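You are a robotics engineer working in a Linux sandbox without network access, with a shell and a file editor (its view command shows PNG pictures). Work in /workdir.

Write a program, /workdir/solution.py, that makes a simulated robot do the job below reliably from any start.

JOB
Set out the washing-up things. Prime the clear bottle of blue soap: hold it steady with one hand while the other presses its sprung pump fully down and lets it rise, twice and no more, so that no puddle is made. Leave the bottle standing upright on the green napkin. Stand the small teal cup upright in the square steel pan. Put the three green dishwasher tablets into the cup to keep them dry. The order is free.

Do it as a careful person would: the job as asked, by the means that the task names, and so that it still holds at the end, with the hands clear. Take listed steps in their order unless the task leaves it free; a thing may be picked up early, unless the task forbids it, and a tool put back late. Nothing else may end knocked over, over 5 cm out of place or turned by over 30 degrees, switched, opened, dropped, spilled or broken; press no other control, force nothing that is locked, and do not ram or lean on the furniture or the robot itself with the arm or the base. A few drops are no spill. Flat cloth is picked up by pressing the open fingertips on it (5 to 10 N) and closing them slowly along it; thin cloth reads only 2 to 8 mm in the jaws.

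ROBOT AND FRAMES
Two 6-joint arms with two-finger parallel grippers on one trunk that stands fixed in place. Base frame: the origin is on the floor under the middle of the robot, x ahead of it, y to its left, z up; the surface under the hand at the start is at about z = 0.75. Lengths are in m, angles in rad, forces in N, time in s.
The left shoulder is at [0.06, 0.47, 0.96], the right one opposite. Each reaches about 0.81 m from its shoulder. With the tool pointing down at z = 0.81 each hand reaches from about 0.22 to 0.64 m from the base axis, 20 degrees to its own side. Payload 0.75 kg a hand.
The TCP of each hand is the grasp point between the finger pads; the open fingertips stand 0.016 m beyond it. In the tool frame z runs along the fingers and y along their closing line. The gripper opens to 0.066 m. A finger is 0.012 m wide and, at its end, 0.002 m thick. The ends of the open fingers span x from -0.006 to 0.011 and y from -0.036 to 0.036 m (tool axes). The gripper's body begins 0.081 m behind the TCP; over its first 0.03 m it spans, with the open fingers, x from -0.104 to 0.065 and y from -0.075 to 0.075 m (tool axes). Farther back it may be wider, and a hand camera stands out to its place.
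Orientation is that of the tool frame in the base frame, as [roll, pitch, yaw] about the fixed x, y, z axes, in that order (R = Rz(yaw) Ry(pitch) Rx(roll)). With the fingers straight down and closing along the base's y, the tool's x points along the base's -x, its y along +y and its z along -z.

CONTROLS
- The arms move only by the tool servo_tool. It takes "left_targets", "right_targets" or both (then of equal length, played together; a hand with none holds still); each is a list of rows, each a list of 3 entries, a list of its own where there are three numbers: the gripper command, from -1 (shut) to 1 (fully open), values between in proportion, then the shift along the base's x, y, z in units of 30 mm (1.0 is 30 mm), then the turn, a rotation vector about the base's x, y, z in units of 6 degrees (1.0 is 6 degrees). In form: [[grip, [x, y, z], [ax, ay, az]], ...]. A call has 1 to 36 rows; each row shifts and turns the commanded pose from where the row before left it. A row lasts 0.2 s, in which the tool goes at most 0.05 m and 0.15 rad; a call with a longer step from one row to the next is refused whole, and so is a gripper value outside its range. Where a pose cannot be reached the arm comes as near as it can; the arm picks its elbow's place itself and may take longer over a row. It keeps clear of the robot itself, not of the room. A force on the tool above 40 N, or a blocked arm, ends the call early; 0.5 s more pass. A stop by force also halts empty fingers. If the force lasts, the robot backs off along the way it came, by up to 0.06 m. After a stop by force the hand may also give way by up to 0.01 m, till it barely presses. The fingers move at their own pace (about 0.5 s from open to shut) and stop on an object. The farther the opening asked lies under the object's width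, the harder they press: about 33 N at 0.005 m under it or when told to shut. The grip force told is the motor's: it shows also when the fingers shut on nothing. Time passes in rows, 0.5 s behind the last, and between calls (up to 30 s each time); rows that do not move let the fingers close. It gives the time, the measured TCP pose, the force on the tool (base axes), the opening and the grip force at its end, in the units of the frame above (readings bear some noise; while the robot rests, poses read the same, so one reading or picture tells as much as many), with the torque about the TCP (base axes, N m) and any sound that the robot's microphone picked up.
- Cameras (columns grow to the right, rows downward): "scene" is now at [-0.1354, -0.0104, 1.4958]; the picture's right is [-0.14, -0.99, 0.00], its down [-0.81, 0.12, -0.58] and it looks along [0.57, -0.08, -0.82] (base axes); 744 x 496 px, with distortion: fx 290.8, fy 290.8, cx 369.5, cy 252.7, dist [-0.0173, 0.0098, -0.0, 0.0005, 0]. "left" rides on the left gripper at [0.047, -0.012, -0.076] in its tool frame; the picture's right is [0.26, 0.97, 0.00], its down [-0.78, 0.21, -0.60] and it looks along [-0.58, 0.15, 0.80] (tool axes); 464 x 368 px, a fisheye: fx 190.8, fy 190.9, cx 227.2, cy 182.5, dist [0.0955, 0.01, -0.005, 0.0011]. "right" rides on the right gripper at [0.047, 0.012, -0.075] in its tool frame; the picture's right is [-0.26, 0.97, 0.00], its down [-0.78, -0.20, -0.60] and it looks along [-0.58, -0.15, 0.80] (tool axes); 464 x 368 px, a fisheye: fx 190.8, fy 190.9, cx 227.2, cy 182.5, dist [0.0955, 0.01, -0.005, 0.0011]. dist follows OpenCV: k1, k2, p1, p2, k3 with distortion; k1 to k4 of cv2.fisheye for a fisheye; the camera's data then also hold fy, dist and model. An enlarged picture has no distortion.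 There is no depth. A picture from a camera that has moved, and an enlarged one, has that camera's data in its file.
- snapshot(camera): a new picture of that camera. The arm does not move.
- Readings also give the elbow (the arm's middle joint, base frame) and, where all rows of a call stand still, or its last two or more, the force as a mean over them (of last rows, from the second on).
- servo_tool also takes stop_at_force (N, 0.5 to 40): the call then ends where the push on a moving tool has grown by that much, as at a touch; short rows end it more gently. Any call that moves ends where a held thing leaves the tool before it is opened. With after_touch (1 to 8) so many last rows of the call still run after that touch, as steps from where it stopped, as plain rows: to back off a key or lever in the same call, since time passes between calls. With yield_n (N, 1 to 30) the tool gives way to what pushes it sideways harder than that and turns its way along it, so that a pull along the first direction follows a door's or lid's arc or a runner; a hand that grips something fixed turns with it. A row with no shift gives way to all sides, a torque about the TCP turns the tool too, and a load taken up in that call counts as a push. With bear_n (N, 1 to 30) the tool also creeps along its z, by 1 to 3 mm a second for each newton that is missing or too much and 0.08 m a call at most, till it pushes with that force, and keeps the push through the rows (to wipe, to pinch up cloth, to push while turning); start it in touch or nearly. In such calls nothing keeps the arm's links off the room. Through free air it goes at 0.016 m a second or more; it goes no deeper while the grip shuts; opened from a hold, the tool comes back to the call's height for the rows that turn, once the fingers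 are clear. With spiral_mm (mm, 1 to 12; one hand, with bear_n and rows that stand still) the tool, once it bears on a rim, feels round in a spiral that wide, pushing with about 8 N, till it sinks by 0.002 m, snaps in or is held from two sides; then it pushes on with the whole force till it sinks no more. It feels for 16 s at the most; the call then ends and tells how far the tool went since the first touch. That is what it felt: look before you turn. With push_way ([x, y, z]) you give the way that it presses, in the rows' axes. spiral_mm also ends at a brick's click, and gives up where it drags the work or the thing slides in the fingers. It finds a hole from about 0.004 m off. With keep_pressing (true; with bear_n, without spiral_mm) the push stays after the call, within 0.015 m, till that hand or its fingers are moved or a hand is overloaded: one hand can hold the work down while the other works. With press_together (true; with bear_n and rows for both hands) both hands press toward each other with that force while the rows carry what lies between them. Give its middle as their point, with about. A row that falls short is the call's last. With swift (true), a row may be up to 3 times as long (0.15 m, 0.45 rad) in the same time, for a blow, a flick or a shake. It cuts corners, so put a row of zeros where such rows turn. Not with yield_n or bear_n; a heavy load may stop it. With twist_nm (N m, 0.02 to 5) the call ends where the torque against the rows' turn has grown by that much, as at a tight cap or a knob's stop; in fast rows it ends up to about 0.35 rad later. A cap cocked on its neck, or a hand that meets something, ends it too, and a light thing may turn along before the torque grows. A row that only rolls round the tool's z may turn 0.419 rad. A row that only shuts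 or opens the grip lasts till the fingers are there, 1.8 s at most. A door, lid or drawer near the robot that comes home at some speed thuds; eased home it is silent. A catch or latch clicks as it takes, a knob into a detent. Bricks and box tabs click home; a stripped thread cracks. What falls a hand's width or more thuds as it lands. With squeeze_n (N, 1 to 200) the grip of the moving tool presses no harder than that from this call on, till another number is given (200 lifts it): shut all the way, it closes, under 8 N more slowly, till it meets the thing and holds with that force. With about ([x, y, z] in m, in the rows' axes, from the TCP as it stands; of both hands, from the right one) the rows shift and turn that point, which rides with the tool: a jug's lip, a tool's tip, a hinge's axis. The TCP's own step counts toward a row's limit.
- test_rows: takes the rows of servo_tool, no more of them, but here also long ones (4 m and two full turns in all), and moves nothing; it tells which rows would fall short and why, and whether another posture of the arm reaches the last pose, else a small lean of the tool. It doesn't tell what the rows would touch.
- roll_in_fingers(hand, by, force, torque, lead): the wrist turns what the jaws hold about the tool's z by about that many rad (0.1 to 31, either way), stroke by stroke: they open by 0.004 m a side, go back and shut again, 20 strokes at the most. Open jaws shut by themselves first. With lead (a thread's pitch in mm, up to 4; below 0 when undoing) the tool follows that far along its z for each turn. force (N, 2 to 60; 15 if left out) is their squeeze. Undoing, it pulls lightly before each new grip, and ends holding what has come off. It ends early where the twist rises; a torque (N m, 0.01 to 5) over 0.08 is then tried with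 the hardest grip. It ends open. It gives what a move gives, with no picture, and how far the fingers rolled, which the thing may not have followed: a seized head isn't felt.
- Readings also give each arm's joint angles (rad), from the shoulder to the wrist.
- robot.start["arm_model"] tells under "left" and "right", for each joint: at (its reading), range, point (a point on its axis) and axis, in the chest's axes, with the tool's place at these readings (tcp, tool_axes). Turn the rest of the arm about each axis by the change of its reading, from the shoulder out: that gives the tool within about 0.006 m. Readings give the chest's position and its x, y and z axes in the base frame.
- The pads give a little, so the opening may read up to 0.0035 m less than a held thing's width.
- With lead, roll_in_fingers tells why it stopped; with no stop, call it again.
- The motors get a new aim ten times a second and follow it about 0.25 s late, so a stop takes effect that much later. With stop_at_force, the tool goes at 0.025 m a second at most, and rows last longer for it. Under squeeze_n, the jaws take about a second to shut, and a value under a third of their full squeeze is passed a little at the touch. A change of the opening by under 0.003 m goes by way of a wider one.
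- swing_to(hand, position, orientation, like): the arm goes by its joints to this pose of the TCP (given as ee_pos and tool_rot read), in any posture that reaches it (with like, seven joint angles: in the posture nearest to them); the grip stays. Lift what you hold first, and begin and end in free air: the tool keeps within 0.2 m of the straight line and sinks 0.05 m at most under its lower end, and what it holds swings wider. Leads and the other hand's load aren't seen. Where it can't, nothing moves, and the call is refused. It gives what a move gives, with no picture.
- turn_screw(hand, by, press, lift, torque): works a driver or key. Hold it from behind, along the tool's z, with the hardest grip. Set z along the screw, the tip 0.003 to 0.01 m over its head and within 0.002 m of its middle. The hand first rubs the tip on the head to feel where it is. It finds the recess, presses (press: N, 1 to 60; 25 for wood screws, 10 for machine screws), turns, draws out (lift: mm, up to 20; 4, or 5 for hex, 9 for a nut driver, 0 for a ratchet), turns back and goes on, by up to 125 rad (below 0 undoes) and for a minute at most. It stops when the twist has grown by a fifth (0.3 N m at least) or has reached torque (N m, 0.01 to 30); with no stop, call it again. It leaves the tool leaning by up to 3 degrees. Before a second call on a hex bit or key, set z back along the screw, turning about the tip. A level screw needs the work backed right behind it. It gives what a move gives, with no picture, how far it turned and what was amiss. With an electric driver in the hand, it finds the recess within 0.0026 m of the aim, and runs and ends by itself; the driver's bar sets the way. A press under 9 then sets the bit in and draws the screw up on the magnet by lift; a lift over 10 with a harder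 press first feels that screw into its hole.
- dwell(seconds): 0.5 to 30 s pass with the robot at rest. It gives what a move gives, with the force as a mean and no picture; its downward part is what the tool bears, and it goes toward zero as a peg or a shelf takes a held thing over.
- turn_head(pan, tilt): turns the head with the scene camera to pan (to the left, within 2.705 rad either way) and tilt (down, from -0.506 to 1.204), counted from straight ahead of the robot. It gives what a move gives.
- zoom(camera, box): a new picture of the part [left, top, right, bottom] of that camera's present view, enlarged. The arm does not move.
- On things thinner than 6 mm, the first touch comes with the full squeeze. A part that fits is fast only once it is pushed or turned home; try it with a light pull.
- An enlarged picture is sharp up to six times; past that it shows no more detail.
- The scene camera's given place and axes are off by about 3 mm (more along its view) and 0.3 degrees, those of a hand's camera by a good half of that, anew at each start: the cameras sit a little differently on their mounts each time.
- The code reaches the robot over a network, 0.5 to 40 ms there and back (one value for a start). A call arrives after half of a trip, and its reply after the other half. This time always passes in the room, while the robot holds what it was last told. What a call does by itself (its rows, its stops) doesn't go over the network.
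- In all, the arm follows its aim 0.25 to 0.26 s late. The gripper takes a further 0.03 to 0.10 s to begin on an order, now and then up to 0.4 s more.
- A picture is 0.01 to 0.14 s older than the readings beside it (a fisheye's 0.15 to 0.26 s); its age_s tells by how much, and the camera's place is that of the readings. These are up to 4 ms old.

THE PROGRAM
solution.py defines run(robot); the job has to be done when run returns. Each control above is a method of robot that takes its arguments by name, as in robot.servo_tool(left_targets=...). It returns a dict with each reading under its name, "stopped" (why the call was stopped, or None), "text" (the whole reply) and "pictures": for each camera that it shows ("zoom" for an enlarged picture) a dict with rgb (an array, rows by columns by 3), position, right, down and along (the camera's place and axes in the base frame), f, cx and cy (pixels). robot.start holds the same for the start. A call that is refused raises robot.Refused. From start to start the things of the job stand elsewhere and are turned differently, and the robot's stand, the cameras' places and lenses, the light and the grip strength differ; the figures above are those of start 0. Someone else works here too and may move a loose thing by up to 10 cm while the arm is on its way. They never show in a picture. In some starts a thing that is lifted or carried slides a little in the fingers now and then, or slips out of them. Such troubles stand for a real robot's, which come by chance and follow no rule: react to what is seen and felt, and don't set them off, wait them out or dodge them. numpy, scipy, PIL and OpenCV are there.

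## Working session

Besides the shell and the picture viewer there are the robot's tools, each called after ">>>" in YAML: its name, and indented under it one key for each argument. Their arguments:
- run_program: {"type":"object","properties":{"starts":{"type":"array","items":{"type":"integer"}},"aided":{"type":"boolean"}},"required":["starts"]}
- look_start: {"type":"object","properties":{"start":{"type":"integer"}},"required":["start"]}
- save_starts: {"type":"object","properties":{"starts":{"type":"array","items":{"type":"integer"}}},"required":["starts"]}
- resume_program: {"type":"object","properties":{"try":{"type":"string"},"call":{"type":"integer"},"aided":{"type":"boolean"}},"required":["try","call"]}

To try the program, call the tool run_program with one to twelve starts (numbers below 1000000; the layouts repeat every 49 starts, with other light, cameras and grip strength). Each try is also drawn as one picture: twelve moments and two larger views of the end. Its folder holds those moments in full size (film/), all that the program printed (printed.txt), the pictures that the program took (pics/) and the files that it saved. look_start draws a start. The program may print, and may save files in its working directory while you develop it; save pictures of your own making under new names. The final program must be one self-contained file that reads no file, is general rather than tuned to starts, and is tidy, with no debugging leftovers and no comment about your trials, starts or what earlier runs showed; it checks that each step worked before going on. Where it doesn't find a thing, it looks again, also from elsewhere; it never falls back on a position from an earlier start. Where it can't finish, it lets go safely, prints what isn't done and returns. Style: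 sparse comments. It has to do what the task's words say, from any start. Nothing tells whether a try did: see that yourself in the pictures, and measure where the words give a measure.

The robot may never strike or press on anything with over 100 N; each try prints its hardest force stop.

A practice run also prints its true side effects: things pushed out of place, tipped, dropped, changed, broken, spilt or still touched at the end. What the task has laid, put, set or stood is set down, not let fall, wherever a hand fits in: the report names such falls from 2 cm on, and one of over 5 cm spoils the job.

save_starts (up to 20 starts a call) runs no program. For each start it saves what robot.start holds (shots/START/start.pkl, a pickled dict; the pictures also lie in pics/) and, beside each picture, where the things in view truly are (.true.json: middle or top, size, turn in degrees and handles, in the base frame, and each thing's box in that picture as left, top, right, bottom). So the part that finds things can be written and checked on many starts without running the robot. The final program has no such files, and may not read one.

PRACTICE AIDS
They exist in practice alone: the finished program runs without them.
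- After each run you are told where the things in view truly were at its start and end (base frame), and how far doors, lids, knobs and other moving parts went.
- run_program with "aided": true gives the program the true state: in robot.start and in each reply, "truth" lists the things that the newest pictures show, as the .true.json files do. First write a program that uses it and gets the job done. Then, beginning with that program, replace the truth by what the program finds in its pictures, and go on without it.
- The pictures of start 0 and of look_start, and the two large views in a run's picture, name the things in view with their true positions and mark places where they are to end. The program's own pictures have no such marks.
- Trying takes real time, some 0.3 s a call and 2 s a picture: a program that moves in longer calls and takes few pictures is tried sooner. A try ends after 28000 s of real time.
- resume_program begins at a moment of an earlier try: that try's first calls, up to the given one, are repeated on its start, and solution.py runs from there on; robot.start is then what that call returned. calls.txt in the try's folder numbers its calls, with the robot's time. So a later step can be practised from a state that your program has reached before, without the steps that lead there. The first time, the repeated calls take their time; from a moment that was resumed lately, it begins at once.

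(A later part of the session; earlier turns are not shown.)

>>> run_program:
  starts: [5036,5037,5038,5039,5040,5041,5042,5043,5044,5045,5046,5047]

```text
start 5036: the program ran to its end; ended at 256 s after 235 calls; force stops 0; side effects: none; picture: runs/112_start5036/film.png
truly, at the start (base frame, m): hand soap bottle middle [0.551, 0.023, 0.828], turned 35.0 degrees; hand soap pump middle [0.553, 0.019, 0.928], slid to -0.0 (shut 0.0, open 0.013); green napkin middle [0.57, -0.21, 0.75], its own corners [[0.697, -0.041, 0.75], [0.4, -0.083, 0.75], [0.442, -0.38, 0.75], [0.739, -0.338, 0.75]], 100% lying open; brush cup middle [0.45, 0.3, 0.788], turned 180.0 degrees; cakepan top [0.6, 0.19, 0.754], turned 180.0 degrees; dishwasher tablet middle [0.357, 0.098, 0.758], turned 164.0 degrees; dishwasher tablet middle [0.265, 0.073, 0.758], turned -167.0 degrees; dishwasher tablet middle [0.397, 0.032, 0.758], turned -40.0 degrees; bunch of keys middle [0.45, -0.23, 0.754], turned -150.0 degrees
truly, at the end (base frame, m): hand soap bottle middle [0.574, -0.214, 0.829], turned -11.0 degrees; hand soap pump middle [0.573, -0.218, 0.929], slid to -0.0 (shut 0.0, open 0.013); green napkin middle [0.57, -0.21, 0.75], its own corners [[0.697, -0.041, 0.75], [0.4, -0.083, 0.75], [0.442, -0.38, 0.75], [0.739, -0.338, 0.75]], 100% lying open; brush cup middle [0.557, 0.21, 0.792], turned 174.0 degrees; cakepan top [0.6, 0.19, 0.754], turned 180.0 degrees; dishwasher tablet middle [0.558, 0.211, 0.766], turned 160.0 degrees; dishwasher tablet middle [0.556, 0.208, 0.782], turned 157.0 degrees; dishwasher tablet middle [0.556, 0.208, 0.798], turned -34.0 degrees; bunch of keys middle [0.45, -0.23, 0.754], turned -150.0 degrees
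truly, parts that move: hand soap pump slides from 0 (shut) to 13 (open) mm: -0 at the start, -0 to 13 on the way, -0 at the end
Done.

start 5037: the program ran to its end; ended at 262 s after 250 calls; force stops 0; side effects: none; picture: runs/112_start5037/film.png
truly, at the start (base frame, m): hand soap bottle middle [0.473, -0.025, 0.828], turned -12.0 degrees; hand soap pump middle [0.472, -0.029, 0.928], slid to -0.0 (shut 0.0, open 0.013); green napkin middle [0.52, -0.26, 0.75], its own corners [[0.647, -0.091, 0.75], [0.35, -0.133, 0.75], [0.392, -0.429, 0.75], [0.689, -0.388, 0.75]], 100% lying open; brush cup middle [0.4, 0.25, 0.788], turned 180.0 degrees; cakepan top [0.55, 0.14, 0.754], turned -180.0 degrees; dishwasher tablet middle [0.406, 0.097, 0.758], turned -46.0 degrees; dishwasher tablet middle [0.324, 0.105, 0.758], turned -164.0 degrees; dishwasher tablet middle [0.367, -0.019, 0.758], turned -141.0 degrees; cake pan middle [0.55, 0.14, 0.772], turned -180.0 degrees; bunch of keys middle [0.4, -0.28, 0.754], turned -150.0 degrees
truly, at the end (base frame, m): hand soap bottle middle [0.517, -0.262, 0.829], turned 11.0 degrees; hand soap pump middle [0.518, -0.266, 0.929], slid to -0.0 (shut 0.0, open 0.013); green napkin middle [0.52, -0.26, 0.75], its own corners [[0.647, -0.091, 0.75], [0.35, -0.133, 0.75], [0.392, -0.429, 0.75], [0.689, -0.388, 0.75]], 100% lying open; brush cup middle [0.511, 0.172, 0.792], turned -176.0 degrees; cakepan top [0.55, 0.14, 0.754], turned 180.0 degrees; dishwasher tablet middle [0.51, 0.172, 0.782], turned -33.0 degrees; dishwasher tablet middle [0.51, 0.174, 0.766], turned 142.0 degrees; dishwasher tablet middle [0.515, 0.17, 0.798], turned 147.0 degrees; bunch of keys middle [0.4, -0.28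, 0.754], turned -150.0 degrees
truly, parts that move: hand soap pump slides from 0 (shut) to 13 (open) mm: -0 at the start, -0 to 13 on the way, -0 at the end
Done.

start 5038: the program ran to its end; ended at 256 s after 248 calls; force stops 0; side effects: none; picture: runs/112_start5038/film.png
truly, at the start (base frame, m): hand soap bottle middle [0.453, -0.034, 0.828], turned 117.0 degrees; hand soap pump middle [0.457, -0.032, 0.928], slid to -0.0 (shut 0.0, open 0.013); green napkin middle [0.57, -0.26, 0.75], its own corners [[0.697, -0.091, 0.75], [0.4, -0.133, 0.75], [0.442, -0.43, 0.75], [0.739, -0.388, 0.75]], 100% lying open; brush cup middle [0.45, 0.25, 0.788], turned 180.0 degrees; cakepan top [0.6, 0.14, 0.754], turned 180.0 degrees; dishwasher tablet middle [0.418, 0.144, 0.758], turned 151.0 degrees; dishwasher tablet middle [0.285, 0.156, 0.758], turned -119.0 degrees; dishwasher tablet middle [0.346, 0.109, 0.758], turned 15.0 degrees; cake pan middle [0.6, 0.14, 0.772], turned 180.0 degrees
truly, at the end (base frame, m): hand soap bottle middle [0.575, -0.261, 0.829], turned 90.0 degrees; hand soap pump middle [0.58, -0.261, 0.929], slid to -0.0 (shut 0.0, open 0.013); green napkin middle [0.569, -0.26, 0.75], its own corners [[0.697, -0.091, 0.75], [0.4, -0.133, 0.75], [0.442, -0.429, 0.75], [0.739, -0.388, 0.75]], 100% lying open; brush cup middle [0.574, 0.165, 0.792], turned -146.0 degrees; cakepan top [0.6, 0.14, 0.754], turned 180.0 degrees; dishwasher tablet middle [0.574, 0.165, 0.766], turned 173.0 degrees; dishwasher tablet middle [0.577, 0.167, 0.798], turned 14.0 degrees; dishwasher tablet middle [0.572, 0.168, 0.782], turned -13.0 degrees; bunch of keys middle [0.45, -0.28, 0.754], turned -150.0 degrees
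truly, parts that move: hand soap pump slides from 0 (shut) to 13 (open) mm: -0 at the start, -0 to 13 on the way, -0 at the end
Done.

start 5039: the program ran to its end; ended at 249 s after 247 calls; force stops 0; side effects: none; picture: runs/112_start5039/film.png
truly, at the start (base frame, m): hand soap bottle middle [0.484, -0.029, 0.828], turned 30.0 degrees; hand soap pump middle [0.486, -0.032, 0.928], slid to -0.0 (shut 0.0, open 0.013); green napkin middle [0.52, -0.26, 0.75], its own corners [[0.647, -0.091, 0.75], [0.35, -0.133, 0.75], [0.392, -0.429, 0.75], [0.689, -0.388, 0.75]], 100% lying open; brush cup middle [0.4, 0.25, 0.788], turned 180.0 degrees; cakepan top [0.55, 0.14, 0.754], turned -180.0 degrees; dishwasher tablet middle [0.33, 0.112, 0.758], turned 125.0 degrees; dishwasher tablet middle [0.371, -0.064, 0.758], turned -51.0 degrees; dishwasher tablet middle [0.296, 0.042, 0.758], turned -30.0 degrees; cake pan middle [0.55, 0.14, 0.772], turned -180.0 degrees; bunch of keys middle [0.4, -0.28, 0.754], turned -150.0 degrees
truly, at the end (base frame, m): hand soap bottle middle [0.525, -0.26, 0.829], turned 9.0 degrees; hand soap pump middle [0.526, -0.264, 0.929], slid to -0.0 (shut 0.0, open 0.013); green napkin middle [0.52, -0.26, 0.75], its own corners [[0.647, -0.091, 0.75], [0.35, -0.133, 0.75], [0.392, -0.429, 0.75], [0.689, -0.388, 0.75]], 100% lying open; brush cup middle [0.502, 0.169, 0.792], turned -179.0 degrees; cakepan top [0.55, 0.14, 0.754], turned 180.0 degrees; dishwasher tablet middle [0.501, 0.171, 0.766], turned 151.0 degrees; dishwasher tablet middle [0.5, 0.168, 0.798], turned -55.0 degrees; dishwasher tablet middle [0.504, 0.171, 0.782], turned -31.0 degrees; bunch of keys middle [0.4, -0.28, 0.754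], turned -150.0 degrees
truly, parts that move: hand soap pump slides from 0 (shut) to 13 (open) mm: -0 at the start, -0 to 13 on the way, -0 at the end
Done.

start 5040: the program ran to its end; ended at 250 s after 243 calls; force stops 0; side effects: none; picture: runs/112_start5040/film.png
truly, at the start (base frame, m): hand soap bottle middle [0.437, 0.005, 0.828], turned -100.0 degrees; hand soap pump middle [0.433, 0.006, 0.928], slid to -0.0 (shut 0.0, open 0.013); green napkin middle [0.57, -0.26, 0.75], its own corners [[0.697, -0.091, 0.75], [0.4, -0.133, 0.75], [0.442, -0.429, 0.75], [0.739, -0.388, 0.75]], 100% lying open; brush cup middle [0.45, 0.25, 0.788], turned 180.0 degrees; cakepan top [0.6, 0.14, 0.754], turned -180.0 degrees; dishwasher tablet middle [0.424, 0.146, 0.758], turned 2.0 degrees; dishwasher tablet middle [0.418, 0.094, 0.758], turned 110.0 degrees; dishwasher tablet middle [0.343, 0.045, 0.758], turned 48.0 degrees; bunch of keys middle [0.45, -0.28, 0.754], turned -150.0 degrees
truly, at the end (base frame, m): hand soap bottle middle [0.57, -0.253, 0.829], turned -29.0 degrees; hand soap pump middle [0.568, -0.257, 0.929], slid to -0.0 (shut 0.0, open 0.013); green napkin middle [0.569, -0.26, 0.75], its own corners [[0.696, -0.09, 0.75], [0.4, -0.134, 0.75], [0.442, -0.429, 0.75], [0.739, -0.387, 0.75]], 100% lying open; brush cup middle [0.568, 0.157, 0.792], turned -134.0 degrees; cakepan top [0.6, 0.14, 0.754], turned -180.0 degrees; dishwasher tablet middle [0.57, 0.16, 0.798], turned 20.0 degrees; dishwasher tablet middle [0.566, 0.155, 0.782], turned -161.0 degrees; dishwasher tablet middle [0.566, 0.156, 0.766], turned -158.0 degrees; bunch of keys middle [0.45, -0.28, 0.754], turned -150.0 degrees
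truly, parts that move: hand soap pump slides from 0 (shut) to 13 (open) mm: -0 at the start, -0 to 13 on the way, -0 at the end
Done.

start 5041: the program ran to its end; ended at 350 s after 340 calls; force stops 0; side effects: none; picture: runs/112_start5041/film.png
truly, at the start (base frame, m): hand soap bottle middle [0.55, -0.05, 0.828], turned 180.0 degrees; hand soap pump middle [0.55, -0.046, 0.928], slid to -0.0 (shut 0.0, open 0.013); green napkin middle [0.62, -0.26, 0.75], its own corners [[0.747, -0.091, 0.75], [0.45, -0.133, 0.75], [0.492, -0.429, 0.75], [0.789, -0.388, 0.75]], 100% lying open; brush cup middle [0.5, 0.25, 0.788], turned 180.0 degrees; cakepan top [0.65, 0.14, 0.754], turned -180.0 degrees; dishwasher tablet middle [0.492, 0.027, 0.758], turned 26.0 degrees; dishwasher tablet middle [0.372, -0.032, 0.758], turned -96.0 degrees; dishwasher tablet middle [0.398, 0.034, 0.758], turned 6.0 degrees
truly, at the end (base frame, m): hand soap bottle middle [0.615, -0.26, 0.829], turned 110.0 degrees; hand soap pump middle [0.618, -0.259, 0.929], slid to -0.0 (shut 0.0, open 0.013); green napkin middle [0.62, -0.26, 0.75], its own corners [[0.748, -0.091, 0.75], [0.459, -0.134, 0.75], [0.492, -0.429, 0.75], [0.789, -0.388, 0.75]], 100% lying open; brush cup middle [0.608, 0.16, 0.792], turned -129.0 degrees; cakepan top [0.65, 0.14, 0.754], turned 180.0 degrees; dishwasher tablet middle [0.607, 0.162, 0.798], turned 24.0 degrees; dishwasher tablet middle [0.608, 0.161, 0.782], turned -24.0 degrees; dishwasher tablet middle [0.61, 0.162, 0.766], turned 21.0 degrees; bunch of keys middle [0.5, -0.28, 0.754], turned -151.0 degrees
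truly, parts that move: hand soap pump slides from 0 (shut) to 13 (open) mm: -0 at the start, -0 to 13 on the way, -0 at the end
Looking again: the tablet is not where it was.
Looking again: the left arm was stopped: stopped in row 1 (left hand): the held thing left the tool; the commanded pose is now the measured one.
Done.

start 5042: the program ran to its end; ended at 265 s after 243 calls; force stops 0; side effects: none; picture: runs/112_start5042/film.png
truly, at the start (base frame, m): hand soap bottle middle [0.556, -0.024, 0.828], turned -179.0 degrees; hand soap pump middle [0.556, -0.02, 0.928], slid to -0.0 (shut 0.0, open 0.013); green napkin middle [0.57, -0.26, 0.75], its own corners [[0.697, -0.091, 0.75], [0.4, -0.133, 0.75], [0.442, -0.43, 0.75], [0.739, -0.388, 0.75]], 100% lying open; brush cup middle [0.45, 0.25, 0.788], turned 180.0 degrees; cakepan top [0.6, 0.14, 0.754], turned 180.0 degrees; dishwasher tablet middle [0.359, 0.052, 0.758], turned 71.0 degrees; dishwasher tablet middle [0.416, 0.033, 0.758], turned -144.0 degrees; dishwasher tablet middle [0.439, -0.053, 0.758], turned 167.0 degrees
truly, at the end (base frame, m): hand soap bottle middle [0.572, -0.26, 0.829], turned 89.0 degrees; hand soap pump middle [0.576, -0.26, 0.929], slid to -0.0 (shut 0.0, open 0.013); green napkin middle [0.57, -0.26, 0.75], its own corners [[0.697, -0.091, 0.75], [0.4, -0.133, 0.75], [0.442, -0.429, 0.75], [0.739, -0.388, 0.75]], 100% lying open; brush cup middle [0.571, 0.162, 0.792], turned -129.0 degrees; cakepan top [0.6, 0.14, 0.754], turned 180.0 degrees; dishwasher tablet middle [0.571, 0.163, 0.766], turned -145.0 degrees; dishwasher tablet middle [0.569, 0.166, 0.782], turned 42.0 degrees; dishwasher tablet middle [0.567, 0.167, 0.798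], turned -136.0 degrees; bunch of keys middle [0.45, -0.28, 0.754], turned -150.0 degrees
truly, parts that move: hand soap pump slides from 0 (shut) to 13 (open) mm: -0 at the start, -0 to 13 on the way, -0 at the end
Done.

start 5043: the program ran to its end; ended at 300 s after 280 calls; force stops 0; side effects: none; picture: runs/112_start5043/film.png
truly, at the start (base frame, m): hand soap bottle middle [0.45, -0.05, 0.828], turned 180.0 degrees; hand soap pump middle [0.45, -0.046, 0.928], slid to -0.0 (shut 0.0, open 0.013); green napkin middle [0.52, -0.26, 0.75], its own corners [[0.647, -0.091, 0.75], [0.35, -0.133, 0.75], [0.392, -0.429, 0.75], [0.689, -0.388, 0.75]], 100% lying open; brush cup middle [0.4, 0.25, 0.788], turned 180.0 degrees; cakepan top [0.55, 0.14, 0.754], turned -180.0 degrees; dishwasher tablet middle [0.362, 0.126, 0.758], turned -161.0 degrees; dishwasher tablet middle [0.263, 0.096, 0.758], turned -166.0 degrees; dishwasher tablet middle [0.392, 0.023, 0.758], turned 119.0 degrees; bunch of keys middle [0.4, -0.28, 0.754], turned -150.0 degrees
truly, at the end (base frame, m): hand soap bottle middle [0.515, -0.265, 0.829], turned 9.0 degrees; hand soap pump middle [0.515, -0.269, 0.929], slid to -0.0 (shut 0.0, open 0.013); green napkin middle [0.52, -0.261, 0.75], its own corners [[0.646, -0.092, 0.75], [0.355, -0.136, 0.75], [0.392, -0.43, 0.75], [0.689, -0.388, 0.75]], 100% lying open; brush cup middle [0.512, 0.167, 0.792], turned 178.0 degrees; cakepan top [0.55, 0.14, 0.754], turned 180.0 degrees; dishwasher tablet middle [0.513, 0.166, 0.766], turned 140.0 degrees; dishwasher tablet middle [0.512, 0.164, 0.782], turned 140.0 degrees; dishwasher tablet middle [0.511, 0.17, 0.798], turned 138.0 degrees; bunch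 of keys middle [0.401, -0.281, 0.754], turned -150.0 degrees
truly, parts that move: hand soap pump slides from 0 (shut) to 13 (open) mm: -0 at the start, -0 to 13 on the way, -0 at the end
Done.

start 5044: the program ran to its end; ended at 309 s after 290 calls; force stops 0; side effects: none; picture: runs/112_start5044/film.png
truly, at the start (base frame, m): hand soap bottle middle [0.356, -0.038, 0.828], turned -17.0 degrees; hand soap pump middle [0.355, -0.042, 0.928], slid to -0.0 (shut 0.0, open 0.013); green napkin middle [0.57, -0.26, 0.75], its own corners [[0.697, -0.091, 0.75], [0.4, -0.133, 0.75], [0.442, -0.43, 0.75], [0.739, -0.388, 0.75]], 100% lying open; brush cup middle [0.45, 0.25, 0.788], turned 180.0 degrees; cakepan top [0.6, 0.14, 0.754], turned 180.0 degrees; dishwasher tablet middle [0.312, 0.189, 0.758], turned 139.0 degrees; dishwasher tablet middle [0.461, 0.033, 0.758], turned -40.0 degrees; dishwasher tablet middle [0.482, -0.058, 0.758], turned 99.0 degrees; bunch of keys middle [0.45, -0.28, 0.754], turned -150.0 degrees; cake pan middle [0.6, 0.14, 0.772], turned 180.0 degrees
truly, at the end (base frame, m): hand soap bottle middle [0.572, -0.256, 0.829], turned 91.0 degrees; hand soap pump middle [0.576, -0.256, 0.929], slid to -0.0 (shut 0.0, open 0.013); green napkin middle [0.57, -0.261, 0.75], its own corners [[0.696, -0.091, 0.75], [0.401, -0.133, 0.75], [0.442, -0.429, 0.75], [0.739, -0.388, 0.75]], 100% lying open; brush cup middle [0.564, 0.155, 0.792], turned -138.0 degrees; cakepan top [0.6, 0.14, 0.754], turned 180.0 degrees; dishwasher tablet middle [0.565, 0.156, 0.766], turned 26.0 degrees; dishwasher tablet middle [0.564, 0.156, 0.782], turned 9.0 degrees; dishwasher tablet middle [0.57, 0.159, 0.803],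 turned -161.0 degrees; bunch of keys middle [0.45, -0.28, 0.754], turned -150.0 degrees
truly, parts that move: hand soap pump slides from 0 (shut) to 13 (open) mm: -0 at the start, -0 to 13 on the way, -0 at the end
Looking again: the tablet is not where it was.
Looking again: the left arm was stopped: stopped in row 5 (left hand): the held thing left the tool; the commanded pose is now the measured one.
Done.

start 5045: the program ran to its end; ended at 252 s after 234 calls; force stops 0; side effects: none; picture: runs/112_start5045/film.png
truly, at the start (base frame, m): hand soap bottle middle [0.466, 0.033, 0.828], turned -99.0 degrees; hand soap pump middle [0.462, 0.033, 0.928], slid to -0.0 (shut 0.0, open 0.013); green napkin middle [0.57, -0.21, 0.75], its own corners [[0.697, -0.041, 0.75], [0.4, -0.083, 0.75], [0.442, -0.38, 0.75], [0.739, -0.338, 0.75]], 100% lying open; brush cup middle [0.45, 0.3, 0.788], turned 180.0 degrees; cakepan top [0.6, 0.19, 0.754], turned 180.0 degrees; dishwasher tablet middle [0.447, 0.173, 0.758], turned 115.0 degrees; dishwasher tablet middle [0.325, 0.1, 0.758], turned -71.0 degrees; dishwasher tablet middle [0.353, 0.038, 0.758], turned -108.0 degrees; bunch of keys middle [0.45, -0.23, 0.754], turned -150.0 degrees; cake pan middle [0.6, 0.19, 0.772], turned 180.0 degrees
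truly, at the end (base frame, m): hand soap bottle middle [0.576, -0.214, 0.829], turned -10.0 degrees; hand soap pump middle [0.575, -0.218, 0.929], slid to -0.0 (shut 0.0, open 0.013); green napkin middle [0.569, -0.21, 0.75], its own corners [[0.696, -0.041, 0.75], [0.4, -0.085, 0.75], [0.442, -0.38, 0.75], [0.739, -0.337, 0.75]], 100% lying open; brush cup middle [0.558, 0.211, 0.792], turned 179.0 degrees; cakepan top [0.6, 0.19, 0.754], turned 180.0 degrees; dishwasher tablet middle [0.559, 0.212, 0.798], turned 166.0 degrees; dishwasher tablet middle [0.556, 0.213, 0.766], turned -29.0 degrees; dishwasher tablet middle [0.557, 0.208, 0.782], turned -26.0 degrees; bunch of keys middle [0.45, -0.231, 0.754], turned -150.0 degrees
truly, parts that move: hand soap pump slides from 0 (shut) to 13 (open) mm: -0 at the start, -0 to 13 on the way, -0 at the end
Done.

start 5046: the program ran to its end; ended at 268 s after 260 calls; force stops 0; side effects: none; picture: runs/112_start5046/film.png
truly, at the start (base frame, m): hand soap bottle middle [0.521, 0.025, 0.828], turned -9.0 degrees; hand soap pump middle [0.52, 0.021, 0.928], slid to -0.0 (shut 0.0, open 0.013); green napkin middle [0.57, -0.21, 0.75], its own corners [[0.697, -0.041, 0.75], [0.4, -0.083, 0.75], [0.442, -0.38, 0.75], [0.739, -0.338, 0.75]], 100% lying open; brush cup middle [0.45, 0.3, 0.788], turned 180.0 degrees; cakepan top [0.6, 0.19, 0.754], turned 180.0 degrees; dishwasher tablet middle [0.418, 0.184, 0.758], turned -114.0 degrees; dishwasher tablet middle [0.394, -0.009, 0.758], turned 116.0 degrees; dishwasher tablet middle [0.347, 0.062, 0.758], turned 99.0 degrees; bunch of keys middle [0.45, -0.23, 0.754], turned -150.0 degrees
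truly, at the end (base frame, m): hand soap bottle middle [0.565, -0.212, 0.829], turned 11.0 degrees; hand soap pump middle [0.566, -0.216, 0.929], slid to -0.0 (shut 0.0, open 0.013); green napkin middle [0.57, -0.21, 0.75], its own corners [[0.697, -0.041, 0.75], [0.4, -0.083, 0.75], [0.442, -0.379, 0.75], [0.739, -0.338, 0.75]], 100% lying open; brush cup middle [0.557, 0.214, 0.792], turned 179.0 degrees; cakepan top [0.6, 0.19, 0.754], turned 180.0 degrees; dishwasher tablet middle [0.557, 0.217, 0.798], turned -9.0 degrees; dishwasher tablet middle [0.556, 0.213, 0.782], turned 161.0 degrees; dishwasher tablet middle [0.559, 0.214, 0.766], turned 161.0 degrees; bunch of keys middle [0.45, -0.23, 0.754], turned -150.0 degrees
truly, parts that move: hand soap pump slides from 0 (shut) to 13 (open) mm: -0 at the start, -0 to 13 on the way, -0 at the end
Looking again: the tablet is not where it was.
Done.

start 5047: the program ran to its end; ended at 248 s after 237 calls; force stops 0; side effects: none; picture: runs/112_start5047/film.png
truly, at the start (base frame, m): hand soap bottle middle [0.389, -0.027, 0.828], turned 178.0 degrees; hand soap pump middle [0.389, -0.023, 0.928], slid to -0.0 (shut 0.0, open 0.013); green napkin middle [0.52, -0.26, 0.75], its own corners [[0.647, -0.091, 0.75], [0.35, -0.133, 0.75], [0.392, -0.43, 0.75], [0.689, -0.388, 0.75]], 100% lying open; brush cup middle [0.4, 0.25, 0.788], turned 180.0 degrees; cakepan top [0.55, 0.14, 0.754], turned 180.0 degrees; dishwasher tablet middle [0.396, 0.129, 0.758], turned -81.0 degrees; dishwasher tablet middle [0.312, 0.131, 0.758], turned -93.0 degrees; dishwasher tablet middle [0.299, 0.016, 0.758], turned -5.0 degrees; bunch of keys middle [0.4, -0.28, 0.754], turned -150.0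 degrees
truly, at the end (base frame, m): hand soap bottle middle [0.521, -0.254, 0.829], turned 90.0 degrees; hand soap pump middle [0.525, -0.254, 0.929], slid to -0.0 (shut 0.0, open 0.013); green napkin middle [0.52, -0.26, 0.75], its own corners [[0.647, -0.091, 0.75], [0.35, -0.133, 0.75], [0.392, -0.43, 0.75], [0.689, -0.388, 0.75]], 100% lying open; brush cup middle [0.517, 0.155, 0.792], turned -180.0 degrees; cakepan top [0.55, 0.14, 0.754], turned 180.0 degrees; dishwasher tablet middle [0.513, 0.153, 0.798], turned -42.0 degrees; dishwasher tablet middle [0.516, 0.154, 0.766], turned -41.0 degrees; dishwasher tablet middle [0.516, 0.151, 0.782], turned -36.0 degrees; bunch of keys middle [0.4, -0.28, 0.754], turned -150.0 degrees
truly, parts that move: hand soap pump slides from 0 (shut) to 13 (open) mm: -0 at the start, -0 to 13 on the way, -0 at the end
Done.
```

View /workdir/runs/112_start5044/film.png

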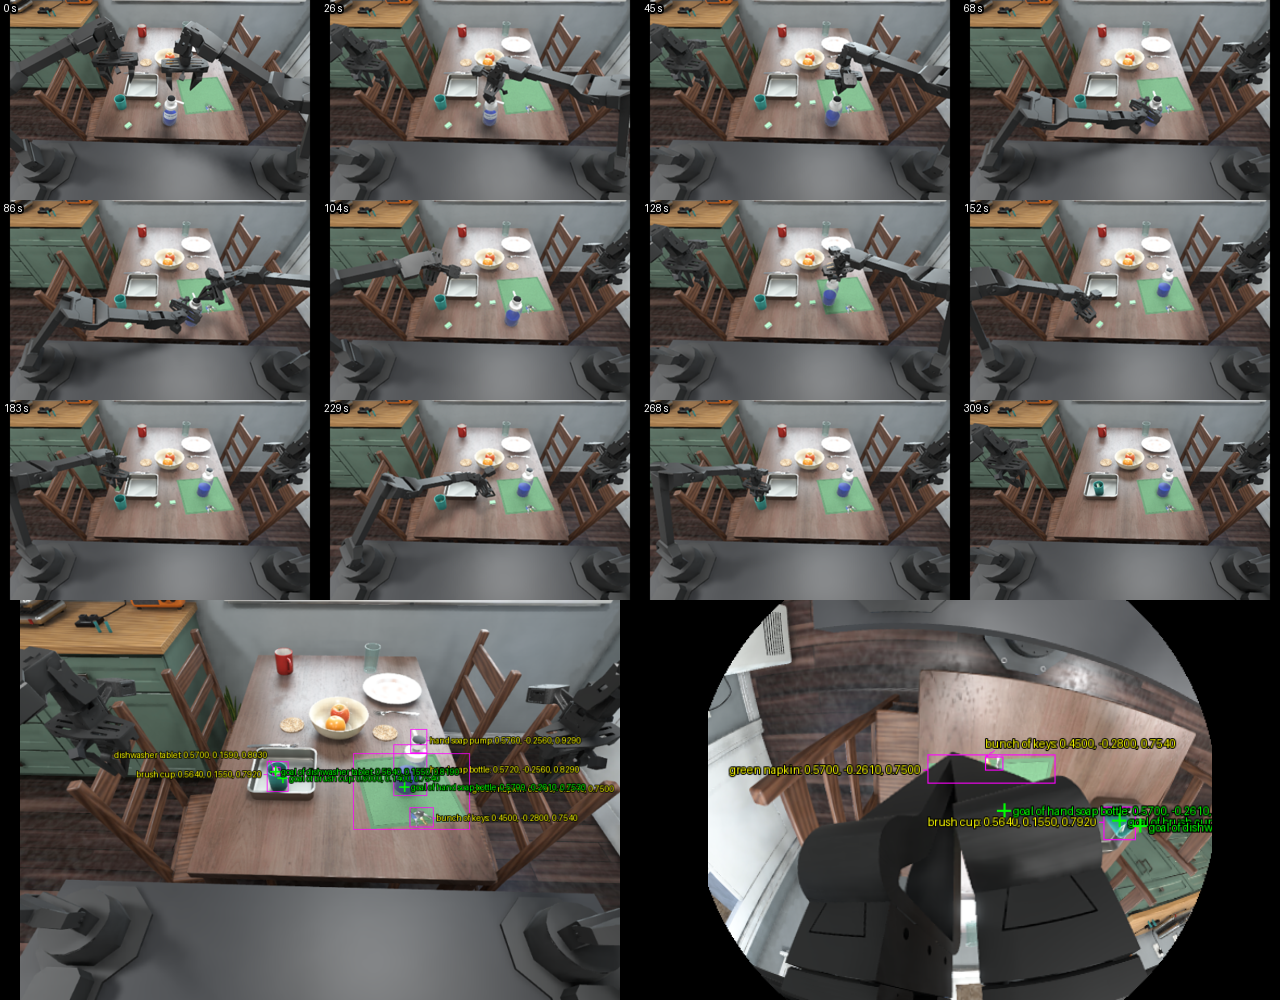

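>>> run_program:
  starts: [5048,5049,5050,5051,5052,5053,5054,5055,5056,5057,5058,5059]

```text
start 5048: the program ran to its end; ended at 292 s after 264 calls; force stops 0; side effects: none; picture: runs/113_start5048/film.png
truly, at the start (base frame, m): hand soap bottle middle [0.515, -0.031, 0.828], turned -162.0 degrees; hand soap pump middle [0.514, -0.027, 0.928], slid to -0.0 (shut 0.0, open 0.013); green napkin middle [0.52, -0.26, 0.75], its own corners [[0.647, -0.091, 0.75], [0.35, -0.133, 0.75], [0.392, -0.43, 0.75], [0.689, -0.388, 0.75]], 100% lying open; brush cup middle [0.4, 0.25, 0.788], turned 180.0 degrees; cakepan top [0.55, 0.14, 0.754], turned 180.0 degrees; dishwasher tablet middle [0.285, 0.128, 0.758], turned -102.0 degrees; dishwasher tablet middle [0.314, 0.054, 0.758], turned -68.0 degrees; dishwasher tablet middle [0.399, 0.086, 0.758], turned 147.0 degrees; cake pan middle [0.55, 0.14, 0.772], turned 180.0 degrees; bunch of keys middle [0.4, -0.28, 0.754], turned -150.0 degrees
truly, at the end (base frame, m): hand soap bottle middle [0.518, -0.269, 0.829], turned 9.0 degrees; hand soap pump middle [0.518, -0.273, 0.929], slid to -0.0 (shut 0.0, open 0.013); green napkin middle [0.52, -0.261, 0.75], its own corners [[0.647, -0.091, 0.75], [0.351, -0.134, 0.75], [0.392, -0.43, 0.75], [0.689, -0.388, 0.75]], 100% lying open; brush cup middle [0.507, 0.17, 0.792], turned 178.0 degrees; cakepan top [0.55, 0.14, 0.754], turned 180.0 degrees; dishwasher tablet middle [0.507, 0.171, 0.766], turned -41.0 degrees; dishwasher tablet middle [0.504, 0.167, 0.782], turned -39.0 degrees; dishwasher tablet middle [0.504, 0.167, 0.798], turned 124.0 degrees; bunch of keys middle [0.4, -0.28, 0.754], turned -150.0 degrees
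truly, parts that move: hand soap pump slides from 0 (shut) to 13 (open) mm: -0 at the start, -0 to 13 on the way, -0 at the end
Done.

start 5049: the program ran to its end; ended at 288 s after 274 calls; force stops 0; side effects: none; picture: runs/113_start5049/film.png
truly, at the start (base frame, m): hand soap bottle middle [0.385, -0.018, 0.828], turned 156.0 degrees; hand soap pump middle [0.387, -0.014, 0.928], slid to -0.0 (shut 0.0, open 0.013); green napkin middle [0.52, -0.26, 0.75], its own corners [[0.647, -0.091, 0.75], [0.35, -0.133, 0.75], [0.392, -0.43, 0.75], [0.689, -0.388, 0.75]], 100% lying open; brush cup middle [0.4, 0.25, 0.788], turned 180.0 degrees; cakepan top [0.55, 0.14, 0.754], turned 180.0 degrees; dishwasher tablet middle [0.26, 0.149, 0.758], turned 43.0 degrees; dishwasher tablet middle [0.283, 0.063, 0.758], turned 88.0 degrees; dishwasher tablet middle [0.416, 0.104, 0.758], turned -82.0 degrees; bunch of keys middle [0.4, -0.28, 0.754], turned -150.0 degrees
truly, at the end (base frame, m): hand soap bottle middle [0.518, -0.266, 0.829], turned 89.0 degrees; hand soap pump middle [0.522, -0.266, 0.929], slid to -0.0 (shut 0.0, open 0.013); green napkin middle [0.52, -0.261, 0.75], its own corners [[0.648, -0.092, 0.75], [0.352, -0.135, 0.75], [0.392, -0.429, 0.75], [0.689, -0.389, 0.75]], 100% lying open; brush cup middle [0.513, 0.17, 0.792], turned -180.0 degrees; cakepan top [0.55, 0.14, 0.754], turned 180.0 degrees; dishwasher tablet middle [0.513, 0.172, 0.782], turned 125.0 degrees; dishwasher tablet middle [0.513, 0.169, 0.766], turned 138.0 degrees; dishwasher tablet middle [0.513, 0.171, 0.798], turned -32.0 degrees; bunch of keys middle [0.4, -0.281, 0.754], turned -150.0 degrees
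truly, parts that move: hand soap pump slides from 0 (shut) to 13 (open) mm: -0 at the start, -0 to 13 on the way, -0 at the end
Done.

start 5050: the program ran to its end; ended at 291 s after 277 calls; force stops 0; side effects: none; picture: runs/113_start5050/film.png
truly, at the start (base frame, m): hand soap bottle middle [0.375, -0.015, 0.828], turned 168.0 degrees; hand soap pump middle [0.376, -0.011, 0.928], slid to -0.0 (shut 0.0, open 0.013); green napkin middle [0.52, -0.26, 0.75], its own corners [[0.647, -0.091, 0.75], [0.35, -0.133, 0.75], [0.392, -0.43, 0.75], [0.689, -0.388, 0.75]], 100% lying open; brush cup middle [0.4, 0.25, 0.788], turned 180.0 degrees; cakepan top [0.55, 0.14, 0.754], turned 180.0 degrees; dishwasher tablet middle [0.289, 0.13, 0.758], turned 31.0 degrees; dishwasher tablet middle [0.294, 0.032, 0.758], turned -157.0 degrees; dishwasher tablet middle [0.502, -0.029, 0.758], turned -138.0 degrees; bunch of keys middle [0.4, -0.28, 0.754], turned -150.0 degrees; cake pan middle [0.55, 0.14, 0.772], turned 180.0 degrees
truly, at the end (base frame, m): hand soap bottle middle [0.524, -0.254, 0.829], turned 91.0 degrees; hand soap pump middle [0.528, -0.254, 0.929], slid to -0.0 (shut 0.0, open 0.013); green napkin middle [0.519, -0.26, 0.75], its own corners [[0.647, -0.091, 0.75], [0.35, -0.133, 0.75], [0.392, -0.429, 0.75], [0.689, -0.388, 0.75]], 100% lying open; brush cup middle [0.503, 0.165, 0.792], turned 174.0 degrees; cakepan top [0.55, 0.14, 0.754], turned 180.0 degrees; dishwasher tablet middle [0.503, 0.165, 0.766], turned -56.0 degrees; dishwasher tablet middle [0.502, 0.167, 0.782], turned 148.0 degrees; dishwasher tablet middle [0.499, 0.162, 0.798], turned 134.0 degrees; bunch of keys middle [0.4, -0.28, 0.754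], turned -150.0 degrees
truly, parts that move: hand soap pump slides from 0 (shut) to 13 (open) mm: -0 at the start, -0 to 13 on the way, -0 at the end
Done.

start 5051: the program ran to its end; ended at 305 s after 293 calls; force stops 0; side effects: none; picture: runs/113_start5051/film.png
truly, at the start (base frame, m): hand soap bottle middle [0.47, -0.032, 0.828], turned -51.0 degrees; hand soap pump middle [0.467, -0.035, 0.928], slid to -0.0 (shut 0.0, open 0.013); green napkin middle [0.52, -0.26, 0.75], its own corners [[0.647, -0.091, 0.75], [0.35, -0.133, 0.75], [0.392, -0.429, 0.75], [0.689, -0.388, 0.75]], 100% lying open; brush cup middle [0.4, 0.25, 0.788], turned 180.0 degrees; cakepan top [0.55, 0.14, 0.754], turned -180.0 degrees; dishwasher tablet middle [0.415, 0.129, 0.758], turned -77.0 degrees; dishwasher tablet middle [0.248, 0.19, 0.758], turned -55.0 degrees; dishwasher tablet middle [0.354, -0.022, 0.758], turned 134.0 degrees; cake pan middle [0.55, 0.14, 0.772], turned -180.0 degrees; bunch of keys middle [0.4, -0.28, 0.754], turned -150.0 degrees
truly, at the end (base frame, m): hand soap bottle middle [0.516, -0.263, 0.829], turned 10.0 degrees; hand soap pump middle [0.517, -0.267, 0.929], slid to -0.0 (shut 0.0, open 0.013); green napkin middle [0.52, -0.26, 0.75], its own corners [[0.647, -0.091, 0.75], [0.35, -0.133, 0.75], [0.392, -0.429, 0.75], [0.689, -0.388, 0.75]], 100% lying open; brush cup middle [0.511, 0.168, 0.792], turned 178.0 degrees; cakepan top [0.55, 0.14, 0.754], turned -180.0 degrees; dishwasher tablet middle [0.514, 0.166, 0.798], turned 139.0 degrees; dishwasher tablet middle [0.512, 0.167, 0.766], turned -43.0 degrees; dishwasher tablet middle [0.51, 0.165, 0.782], turned 155.0 degrees; bunch of keys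 middle [0.4, -0.28, 0.754], turned -150.0 degrees
truly, parts that move: hand soap pump slides from 0 (shut) to 13 (open) mm: -0 at the start, -0 to 13 on the way, -0 at the end
Looking again: the tablet is not where it was.
Done.

start 5052: the program ran to its end; ended at 323 s after 281 calls; force stops 0; side effects: none; picture: runs/113_start5052/film.png
truly, at the start (base frame, m): hand soap bottle middle [0.399, 0.015, 0.828], turned -96.0 degrees; hand soap pump middle [0.395, 0.015, 0.928], slid to -0.0 (shut 0.0, open 0.013); green napkin middle [0.52, -0.21, 0.75], its own corners [[0.647, -0.041, 0.75], [0.35, -0.083, 0.75], [0.392, -0.379, 0.75], [0.689, -0.338, 0.75]], 100% lying open; brush cup middle [0.4, 0.3, 0.788], turned 180.0 degrees; cakepan top [0.55, 0.19, 0.754], turned -180.0 degrees; dishwasher tablet middle [0.279, 0.187, 0.758], turned 17.0 degrees; dishwasher tablet middle [0.29, 0.023, 0.758], turned 107.0 degrees; dishwasher tablet middle [0.413, 0.09, 0.758], turned -170.0 degrees; bunch of keys middle [0.4, -0.23, 0.754], turned -150.0 degrees; cake pan middle [0.55, 0.19, 0.772], turned -180.0 degrees
truly, at the end (base frame, m): hand soap bottle middle [0.518, -0.214, 0.829], turned 11.0 degrees; hand soap pump middle [0.518, -0.218, 0.929], slid to -0.0 (shut 0.0, open 0.013); green napkin middle [0.52, -0.21, 0.75], its own corners [[0.647, -0.041, 0.75], [0.35, -0.084, 0.75], [0.392, -0.379, 0.75], [0.689, -0.338, 0.75]], 100% lying open; brush cup middle [0.53, 0.195, 0.792], turned 175.0 degrees; cakepan top [0.55, 0.19, 0.754], turned -180.0 degrees; dishwasher tablet middle [0.529, 0.197, 0.782], turned -26.0 degrees; dishwasher tablet middle [0.53, 0.194, 0.766], turned 153.0 degrees; dishwasher tablet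 middle [0.532, 0.192, 0.798], turned -32.0 degrees; bunch of keys middle [0.4, -0.23, 0.754], turned -150.0 degrees
truly, parts that move: hand soap pump slides from 0 (shut) to 13 (open) mm: -0 at the start, -0 to 13 on the way, -0 at the end
Looking again: the bottle is not held.
Done.

start 5053: the program ran to its end; ended at 308 s after 271 calls; force stops 0; side effects: none; picture: runs/113_start5053/film.png
truly, at the start (base frame, m): hand soap bottle middle [0.425, 0.062, 0.828], turned 179.0 degrees; hand soap pump middle [0.425, 0.066, 0.928], slid to -0.0 (shut 0.0, open 0.013); green napkin middle [0.57, -0.21, 0.75], its own corners [[0.697, -0.041, 0.75], [0.4, -0.083, 0.75], [0.442, -0.379, 0.75], [0.739, -0.338, 0.75]], 100% lying open; brush cup middle [0.45, 0.3, 0.788], turned 180.0 degrees; cakepan top [0.6, 0.19, 0.754], turned -180.0 degrees; dishwasher tablet middle [0.358, 0.191, 0.758], turned 137.0 degrees; dishwasher tablet middle [0.341, 0.091, 0.758], turned -57.0 degrees; dishwasher tablet middle [0.565, 0.052, 0.758], turned -157.0 degrees; cake pan middle [0.6, 0.19, 0.772], turned -180.0 degrees
truly, at the end (base frame, m): hand soap bottle middle [0.568, -0.213, 0.829], turned 110.0 degrees; hand soap pump middle [0.572, -0.211, 0.929], slid to -0.0 (shut 0.0, open 0.013); green napkin middle [0.57, -0.21, 0.75], its own corners [[0.697, -0.041, 0.75], [0.4, -0.083, 0.75], [0.442, -0.379, 0.75], [0.739, -0.338, 0.75]], 100% lying open; brush cup middle [0.558, 0.215, 0.792], turned 173.0 degrees; cakepan top [0.6, 0.19, 0.754], turned -180.0 degrees; dishwasher tablet middle [0.557, 0.217, 0.766], turned 159.0 degrees; dishwasher tablet middle [0.556, 0.217, 0.782], turned -15.0 degrees; dishwasher tablet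 middle [0.558, 0.22, 0.798], turned 168.0 degrees; bunch of keys middle [0.45, -0.23, 0.754], turned -150.0 degrees
truly, parts that move: hand soap pump slides from 0 (shut) to 13 (open) mm: -0 at the start, -0 to 13 on the way, -0 at the end
Done.

start 5054: the program ran to its end; ended at 295 s after 280 calls; force stops 0; side effects: none; picture: runs/113_start5054/film.png
truly, at the start (base frame, m): hand soap bottle middle [0.483, -0.078, 0.828], turned -4.0 degrees; hand soap pump middle [0.483, -0.082, 0.928], slid to -0.0 (shut 0.0, open 0.013); green napkin middle [0.519, -0.31, 0.75], its own corners [[0.647, -0.141, 0.75], [0.35, -0.183, 0.75], [0.392, -0.48, 0.75], [0.689, -0.438, 0.75]], 100% lying open; brush cup middle [0.4, 0.2, 0.788], turned 180.0 degrees; cakepan top [0.55, 0.09, 0.754], turned 180.0 degrees; dishwasher tablet middle [0.305, 0.084, 0.758], turned -133.0 degrees; dishwasher tablet middle [0.415, 0.028, 0.758], turned 96.0 degrees; dishwasher tablet middle [0.365, -0.047, 0.758], turned -116.0 degrees; bunch of keys middle [0.4, -0.33, 0.754], turned -150.0 degrees; cake pan middle [0.55, 0.09, 0.772], turned 180.0 degrees
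truly, at the end (base frame, m): hand soap bottle middle [0.513, -0.31, 0.829], turned 11.0 degrees; hand soap pump middle [0.514, -0.314, 0.929], slid to -0.0 (shut 0.0, open 0.013); green napkin middle [0.52, -0.31, 0.75], its own corners [[0.647, -0.141, 0.75], [0.35, -0.183, 0.75], [0.392, -0.479, 0.75], [0.689, -0.438, 0.75]], 100% lying open; brush cup middle [0.509, 0.126, 0.792], turned 169.0 degrees; cakepan top [0.55, 0.09, 0.754], turned 180.0 degrees; dishwasher tablet middle [0.507, 0.124, 0.766], turned 125.0 degrees; dishwasher tablet middle [0.504, 0.124, 0.798], turned 110.0 degrees; dishwasher tablet middle [0.506, 0.124, 0.782], turned -14.0 degrees; bunch of keys middle [0.4, -0.33, 0.754], turned -150.0 degrees
truly, parts that move: hand soap pump slides from 0 (shut) to 13 (open) mm: -0 at the start, -0 to 13 on the way, -0 at the end
Looking again: the tablet is not where it was.
Done.

start 5055: the program ran to its end; ended at 254 s after 240 calls; force stops 0; side effects: none; picture: runs/113_start5055/film.png
truly, at the start (base frame, m): hand soap bottle middle [0.487, -0.03, 0.828], turned 36.0 degrees; hand soap pump middle [0.489, -0.033, 0.928], slid to -0.0 (shut 0.0, open 0.013); green napkin middle [0.52, -0.26, 0.75], its own corners [[0.647, -0.091, 0.75], [0.35, -0.133, 0.75], [0.392, -0.43, 0.75], [0.689, -0.388, 0.75]], 100% lying open; brush cup middle [0.4, 0.25, 0.788], turned 180.0 degrees; cakepan top [0.55, 0.14, 0.754], turned 180.0 degrees; dishwasher tablet middle [0.408, 0.12, 0.758], turned 76.0 degrees; dishwasher tablet middle [0.365, 0.03, 0.758], turned 171.0 degrees; dishwasher tablet middle [0.357, -0.02, 0.758], turned 148.0 degrees; bunch of keys middle [0.4, -0.28, 0.754], turned -150.0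 degrees; cake pan middle [0.55, 0.14, 0.772], turned 180.0 degrees
truly, at the end (base frame, m): hand soap bottle middle [0.512, -0.255, 0.829], turned 10.0 degrees; hand soap pump middle [0.513, -0.259, 0.929], slid to -0.0 (shut 0.0, open 0.013); green napkin middle [0.52, -0.26, 0.75], its own corners [[0.647, -0.091, 0.75], [0.35, -0.133, 0.75], [0.392, -0.429, 0.75], [0.689, -0.388, 0.75]], 100% lying open; brush cup middle [0.515, 0.157, 0.792], turned 180.0 degrees; cakepan top [0.55, 0.14, 0.754], turned 180.0 degrees; dishwasher tablet middle [0.515, 0.16, 0.798], turned 141.0 degrees; dishwasher tablet middle [0.518, 0.158, 0.766], turned -38.0 degrees; dishwasher tablet middle [0.513, 0.158, 0.782], turned -33.0 degrees; bunch of keys middle [0.4, -0.28, 0.754], turned -150.0 degrees
truly, parts that move: hand soap pump slides from 0 (shut) to 13 (open) mm: -0 at the start, -0 to 13 on the way, -0 at the end
Done.

start 5056: the program ran to its end; ended at 353 s after 326 calls; force stops 0; side effects: none; picture: runs/113_start5056/film.png
truly, at the start (base frame, m): hand soap bottle middle [0.461, -0.039, 0.828], turned -84.0 degrees; hand soap pump middle [0.457, -0.039, 0.928], slid to -0.0 (shut 0.0, open 0.013); green napkin middle [0.57, -0.26, 0.75], its own corners [[0.697, -0.091, 0.75], [0.4, -0.133, 0.75], [0.442, -0.429, 0.75], [0.739, -0.388, 0.75]], 100% lying open; brush cup middle [0.45, 0.25, 0.788], turned 180.0 degrees; cakepan top [0.6, 0.14, 0.754], turned -180.0 degrees; dishwasher tablet middle [0.434, 0.141, 0.758], turned 46.0 degrees; dishwasher tablet middle [0.346, -0.038, 0.758], turned -76.0 degrees; dishwasher tablet middle [0.38, 0.052, 0.758], turned 163.0 degrees; bunch of keys middle [0.45, -0.28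, 0.754], turned -150.0 degrees
truly, at the end (base frame, m): hand soap bottle middle [0.578, -0.262, 0.829], turned -9.0 degrees; hand soap pump middle [0.578, -0.266, 0.929], slid to -0.0 (shut 0.0, open 0.013); green napkin middle [0.57, -0.26, 0.75], its own corners [[0.697, -0.091, 0.75], [0.4, -0.133, 0.75], [0.442, -0.429, 0.75], [0.739, -0.388, 0.75]], 100% lying open; brush cup middle [0.559, 0.167, 0.792], turned -175.0 degrees; cakepan top [0.6, 0.14, 0.754], turned -180.0 degrees; dishwasher tablet middle [0.557, 0.169, 0.766], turned -35.0 degrees; dishwasher tablet middle [0.559, 0.176, 0.808], turned -113.0 degrees; dishwasher tablet middle [0.557, 0.167, 0.782], turned -32.0 degrees; bunch of keys middle [0.45, -0.28, 0.754], turned -150.0 degrees
truly, parts that move: hand soap pump slides from 0 (shut) to 13 (open) mm: -0 at the start, -0 to 13 on the way, -0 at the end
Looking again: the tablet is not where it was.
Done.

start 5057: the program ran to its end; ended at 260 s after 255 calls; force stops 0; side effects: none; picture: runs/113_start5057/film.png
truly, at the start (base frame, m): hand soap bottle middle [0.476, -0.089, 0.828], turned 19.0 degrees; hand soap pump middle [0.477, -0.093, 0.928], slid to -0.0 (shut 0.0, open 0.013); green napkin middle [0.569, -0.31, 0.75], its own corners [[0.697, -0.141, 0.75], [0.4, -0.183, 0.75], [0.442, -0.48, 0.75], [0.739, -0.438, 0.75]], 100% lying open; brush cup middle [0.45, 0.2, 0.788], turned 180.0 degrees; cakepan top [0.6, 0.09, 0.754], turned 180.0 degrees; dishwasher tablet middle [0.354, 0.078, 0.758], turned 8.0 degrees; dishwasher tablet middle [0.313, 0.139, 0.758], turned 85.0 degrees; dishwasher tablet middle [0.377, 0.006, 0.758], turned 148.0 degrees; bunch of keys middle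 [0.45, -0.33, 0.754], turned -150.0 degrees
truly, at the end (base frame, m): hand soap bottle middle [0.57, -0.3, 0.829], turned -9.0 degrees; hand soap pump middle [0.569, -0.304, 0.929], slid to -0.0 (shut 0.0, open 0.013); green napkin middle [0.569, -0.31, 0.75], its own corners [[0.697, -0.141, 0.75], [0.4, -0.183, 0.75], [0.442, -0.479, 0.75], [0.739, -0.438, 0.75]], 100% lying open; brush cup middle [0.554, 0.119, 0.792], turned -127.0 degrees; cakepan top [0.6, 0.09, 0.754], turned 180.0 degrees; dishwasher tablet middle [0.551, 0.123, 0.782], turned 30.0 degrees; dishwasher tablet middle [0.554, 0.122, 0.766], turned -159.0 degrees; dishwasher tablet middle [0.551, 0.122, 0.798], turned -179.0 degrees; bunch of keys middle [0.45, -0.33, 0.754], turned -150.0 degrees
truly, parts that move: hand soap pump slides from 0 (shut) to 13 (open) mm: -0 at the start, -0 to 13 on the way, -0 at the end
Looking again: the tablet is not where it was.
Done.

start 5058: the program ran to its end; ended at 288 s after 264 calls; force stops 0; side effects: none; picture: runs/113_start5058/film.png
truly, at the start (base frame, m): hand soap bottle middle [0.585, 0.024, 0.828], turned 84.0 degrees; hand soap pump middle [0.589, 0.023, 0.928], slid to -0.0 (shut 0.0, open 0.013); green napkin middle [0.52, -0.21, 0.75], its own corners [[0.647, -0.041, 0.75], [0.35, -0.083, 0.75], [0.392, -0.38, 0.75], [0.689, -0.338, 0.75]], 100% lying open; brush cup middle [0.4, 0.3, 0.788], turned 180.0 degrees; cakepan top [0.55, 0.19, 0.754], turned 180.0 degrees; dishwasher tablet middle [0.311, 0.179, 0.758], turned -110.0 degrees; dishwasher tablet middle [0.326, 0.015, 0.758], turned 101.0 degrees; dishwasher tablet middle [0.418, 0.061, 0.758], turned -72.0 degrees; bunch of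 keys middle [0.4, -0.23, 0.754], turned -150.0 degrees; cake pan middle [0.55, 0.19, 0.772], turned 180.0 degrees
truly, at the end (base frame, m): hand soap bottle middle [0.513, -0.212, 0.829], turned 89.0 degrees; hand soap pump middle [0.517, -0.212, 0.929], slid to -0.0 (shut 0.0, open 0.013); green napkin middle [0.52, -0.21, 0.75], its own corners [[0.648, -0.041, 0.75], [0.351, -0.084, 0.75], [0.392, -0.38, 0.75], [0.689, -0.338, 0.75]], 100% lying open; brush cup middle [0.536, 0.194, 0.792], turned 174.0 degrees; cakepan top [0.55, 0.19, 0.754], turned 180.0 degrees; dishwasher tablet middle [0.535, 0.193, 0.766], turned -23.0 degrees; dishwasher tablet middle [0.535, 0.196, 0.782], turned 159.0 degrees; dishwasher tablet middle [0.539, 0.193, 0.798], turned -28.0 degrees; bunch of keys middle [0.4, -0.23, 0.754], turned -150.0 degrees
truly, parts that move: hand soap pump slides from 0 (shut) to 13 (open) mm: -0 at the start, -0 to 13 on the way, -0 at the end
Done.

start 5059: the program ran to its end; ended at 251 s after 245 calls; force stops 0; side effects: none; picture: runs/113_start5059/film.png
truly, at the start (base frame, m): hand soap bottle middle [0.5, -0.05, 0.828], turned 180.0 degrees; hand soap pump middle [0.5, -0.046, 0.928], slid to -0.0 (shut 0.0, open 0.013); green napkin middle [0.57, -0.26, 0.75], its own corners [[0.697, -0.091, 0.75], [0.4, -0.133, 0.75], [0.442, -0.43, 0.75], [0.739, -0.388, 0.75]], 100% lying open; brush cup middle [0.45, 0.25, 0.788], turned 180.0 degrees; cakepan top [0.6, 0.14, 0.754], turned 180.0 degrees; dishwasher tablet middle [0.314, 0.108, 0.758], turned 16.0 degrees; dishwasher tablet middle [0.287, 0.014, 0.758], turned 132.0 degrees; dishwasher tablet middle [0.414, 0.017, 0.758], turned 170.0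 degrees; bunch of keys middle [0.45, -0.28, 0.754], turned -150.0 degrees
truly, at the end (base frame, m): hand soap bottle middle [0.567, -0.265, 0.829], turned 90.0 degrees; hand soap pump middle [0.571, -0.265, 0.929], slid to -0.0 (shut 0.0, open 0.013); green napkin middle [0.569, -0.262, 0.75], its own corners [[0.699, -0.094, 0.75], [0.404, -0.138, 0.75], [0.439, -0.429, 0.75], [0.736, -0.392, 0.75]], 100% lying open; brush cup middle [0.567, 0.16, 0.792], turned -130.0 degrees; cakepan top [0.6, 0.14, 0.754], turned 180.0 degrees; dishwasher tablet middle [0.565, 0.163, 0.766], turned 44.0 degrees; dishwasher tablet middle [0.566, 0.163, 0.782], turned -132.0 degrees; dishwasher tablet middle [0.566, 0.165, 0.798], turned -135.0 degrees; bunch of keys middle [0.449, -0.28, 0.754], turned -150.0 degrees
truly, parts that move: hand soap pump slides from 0 (shut) to 13 (open) mm: -0 at the start, -0 to 13 on the way, -0 at the end
Done.
```

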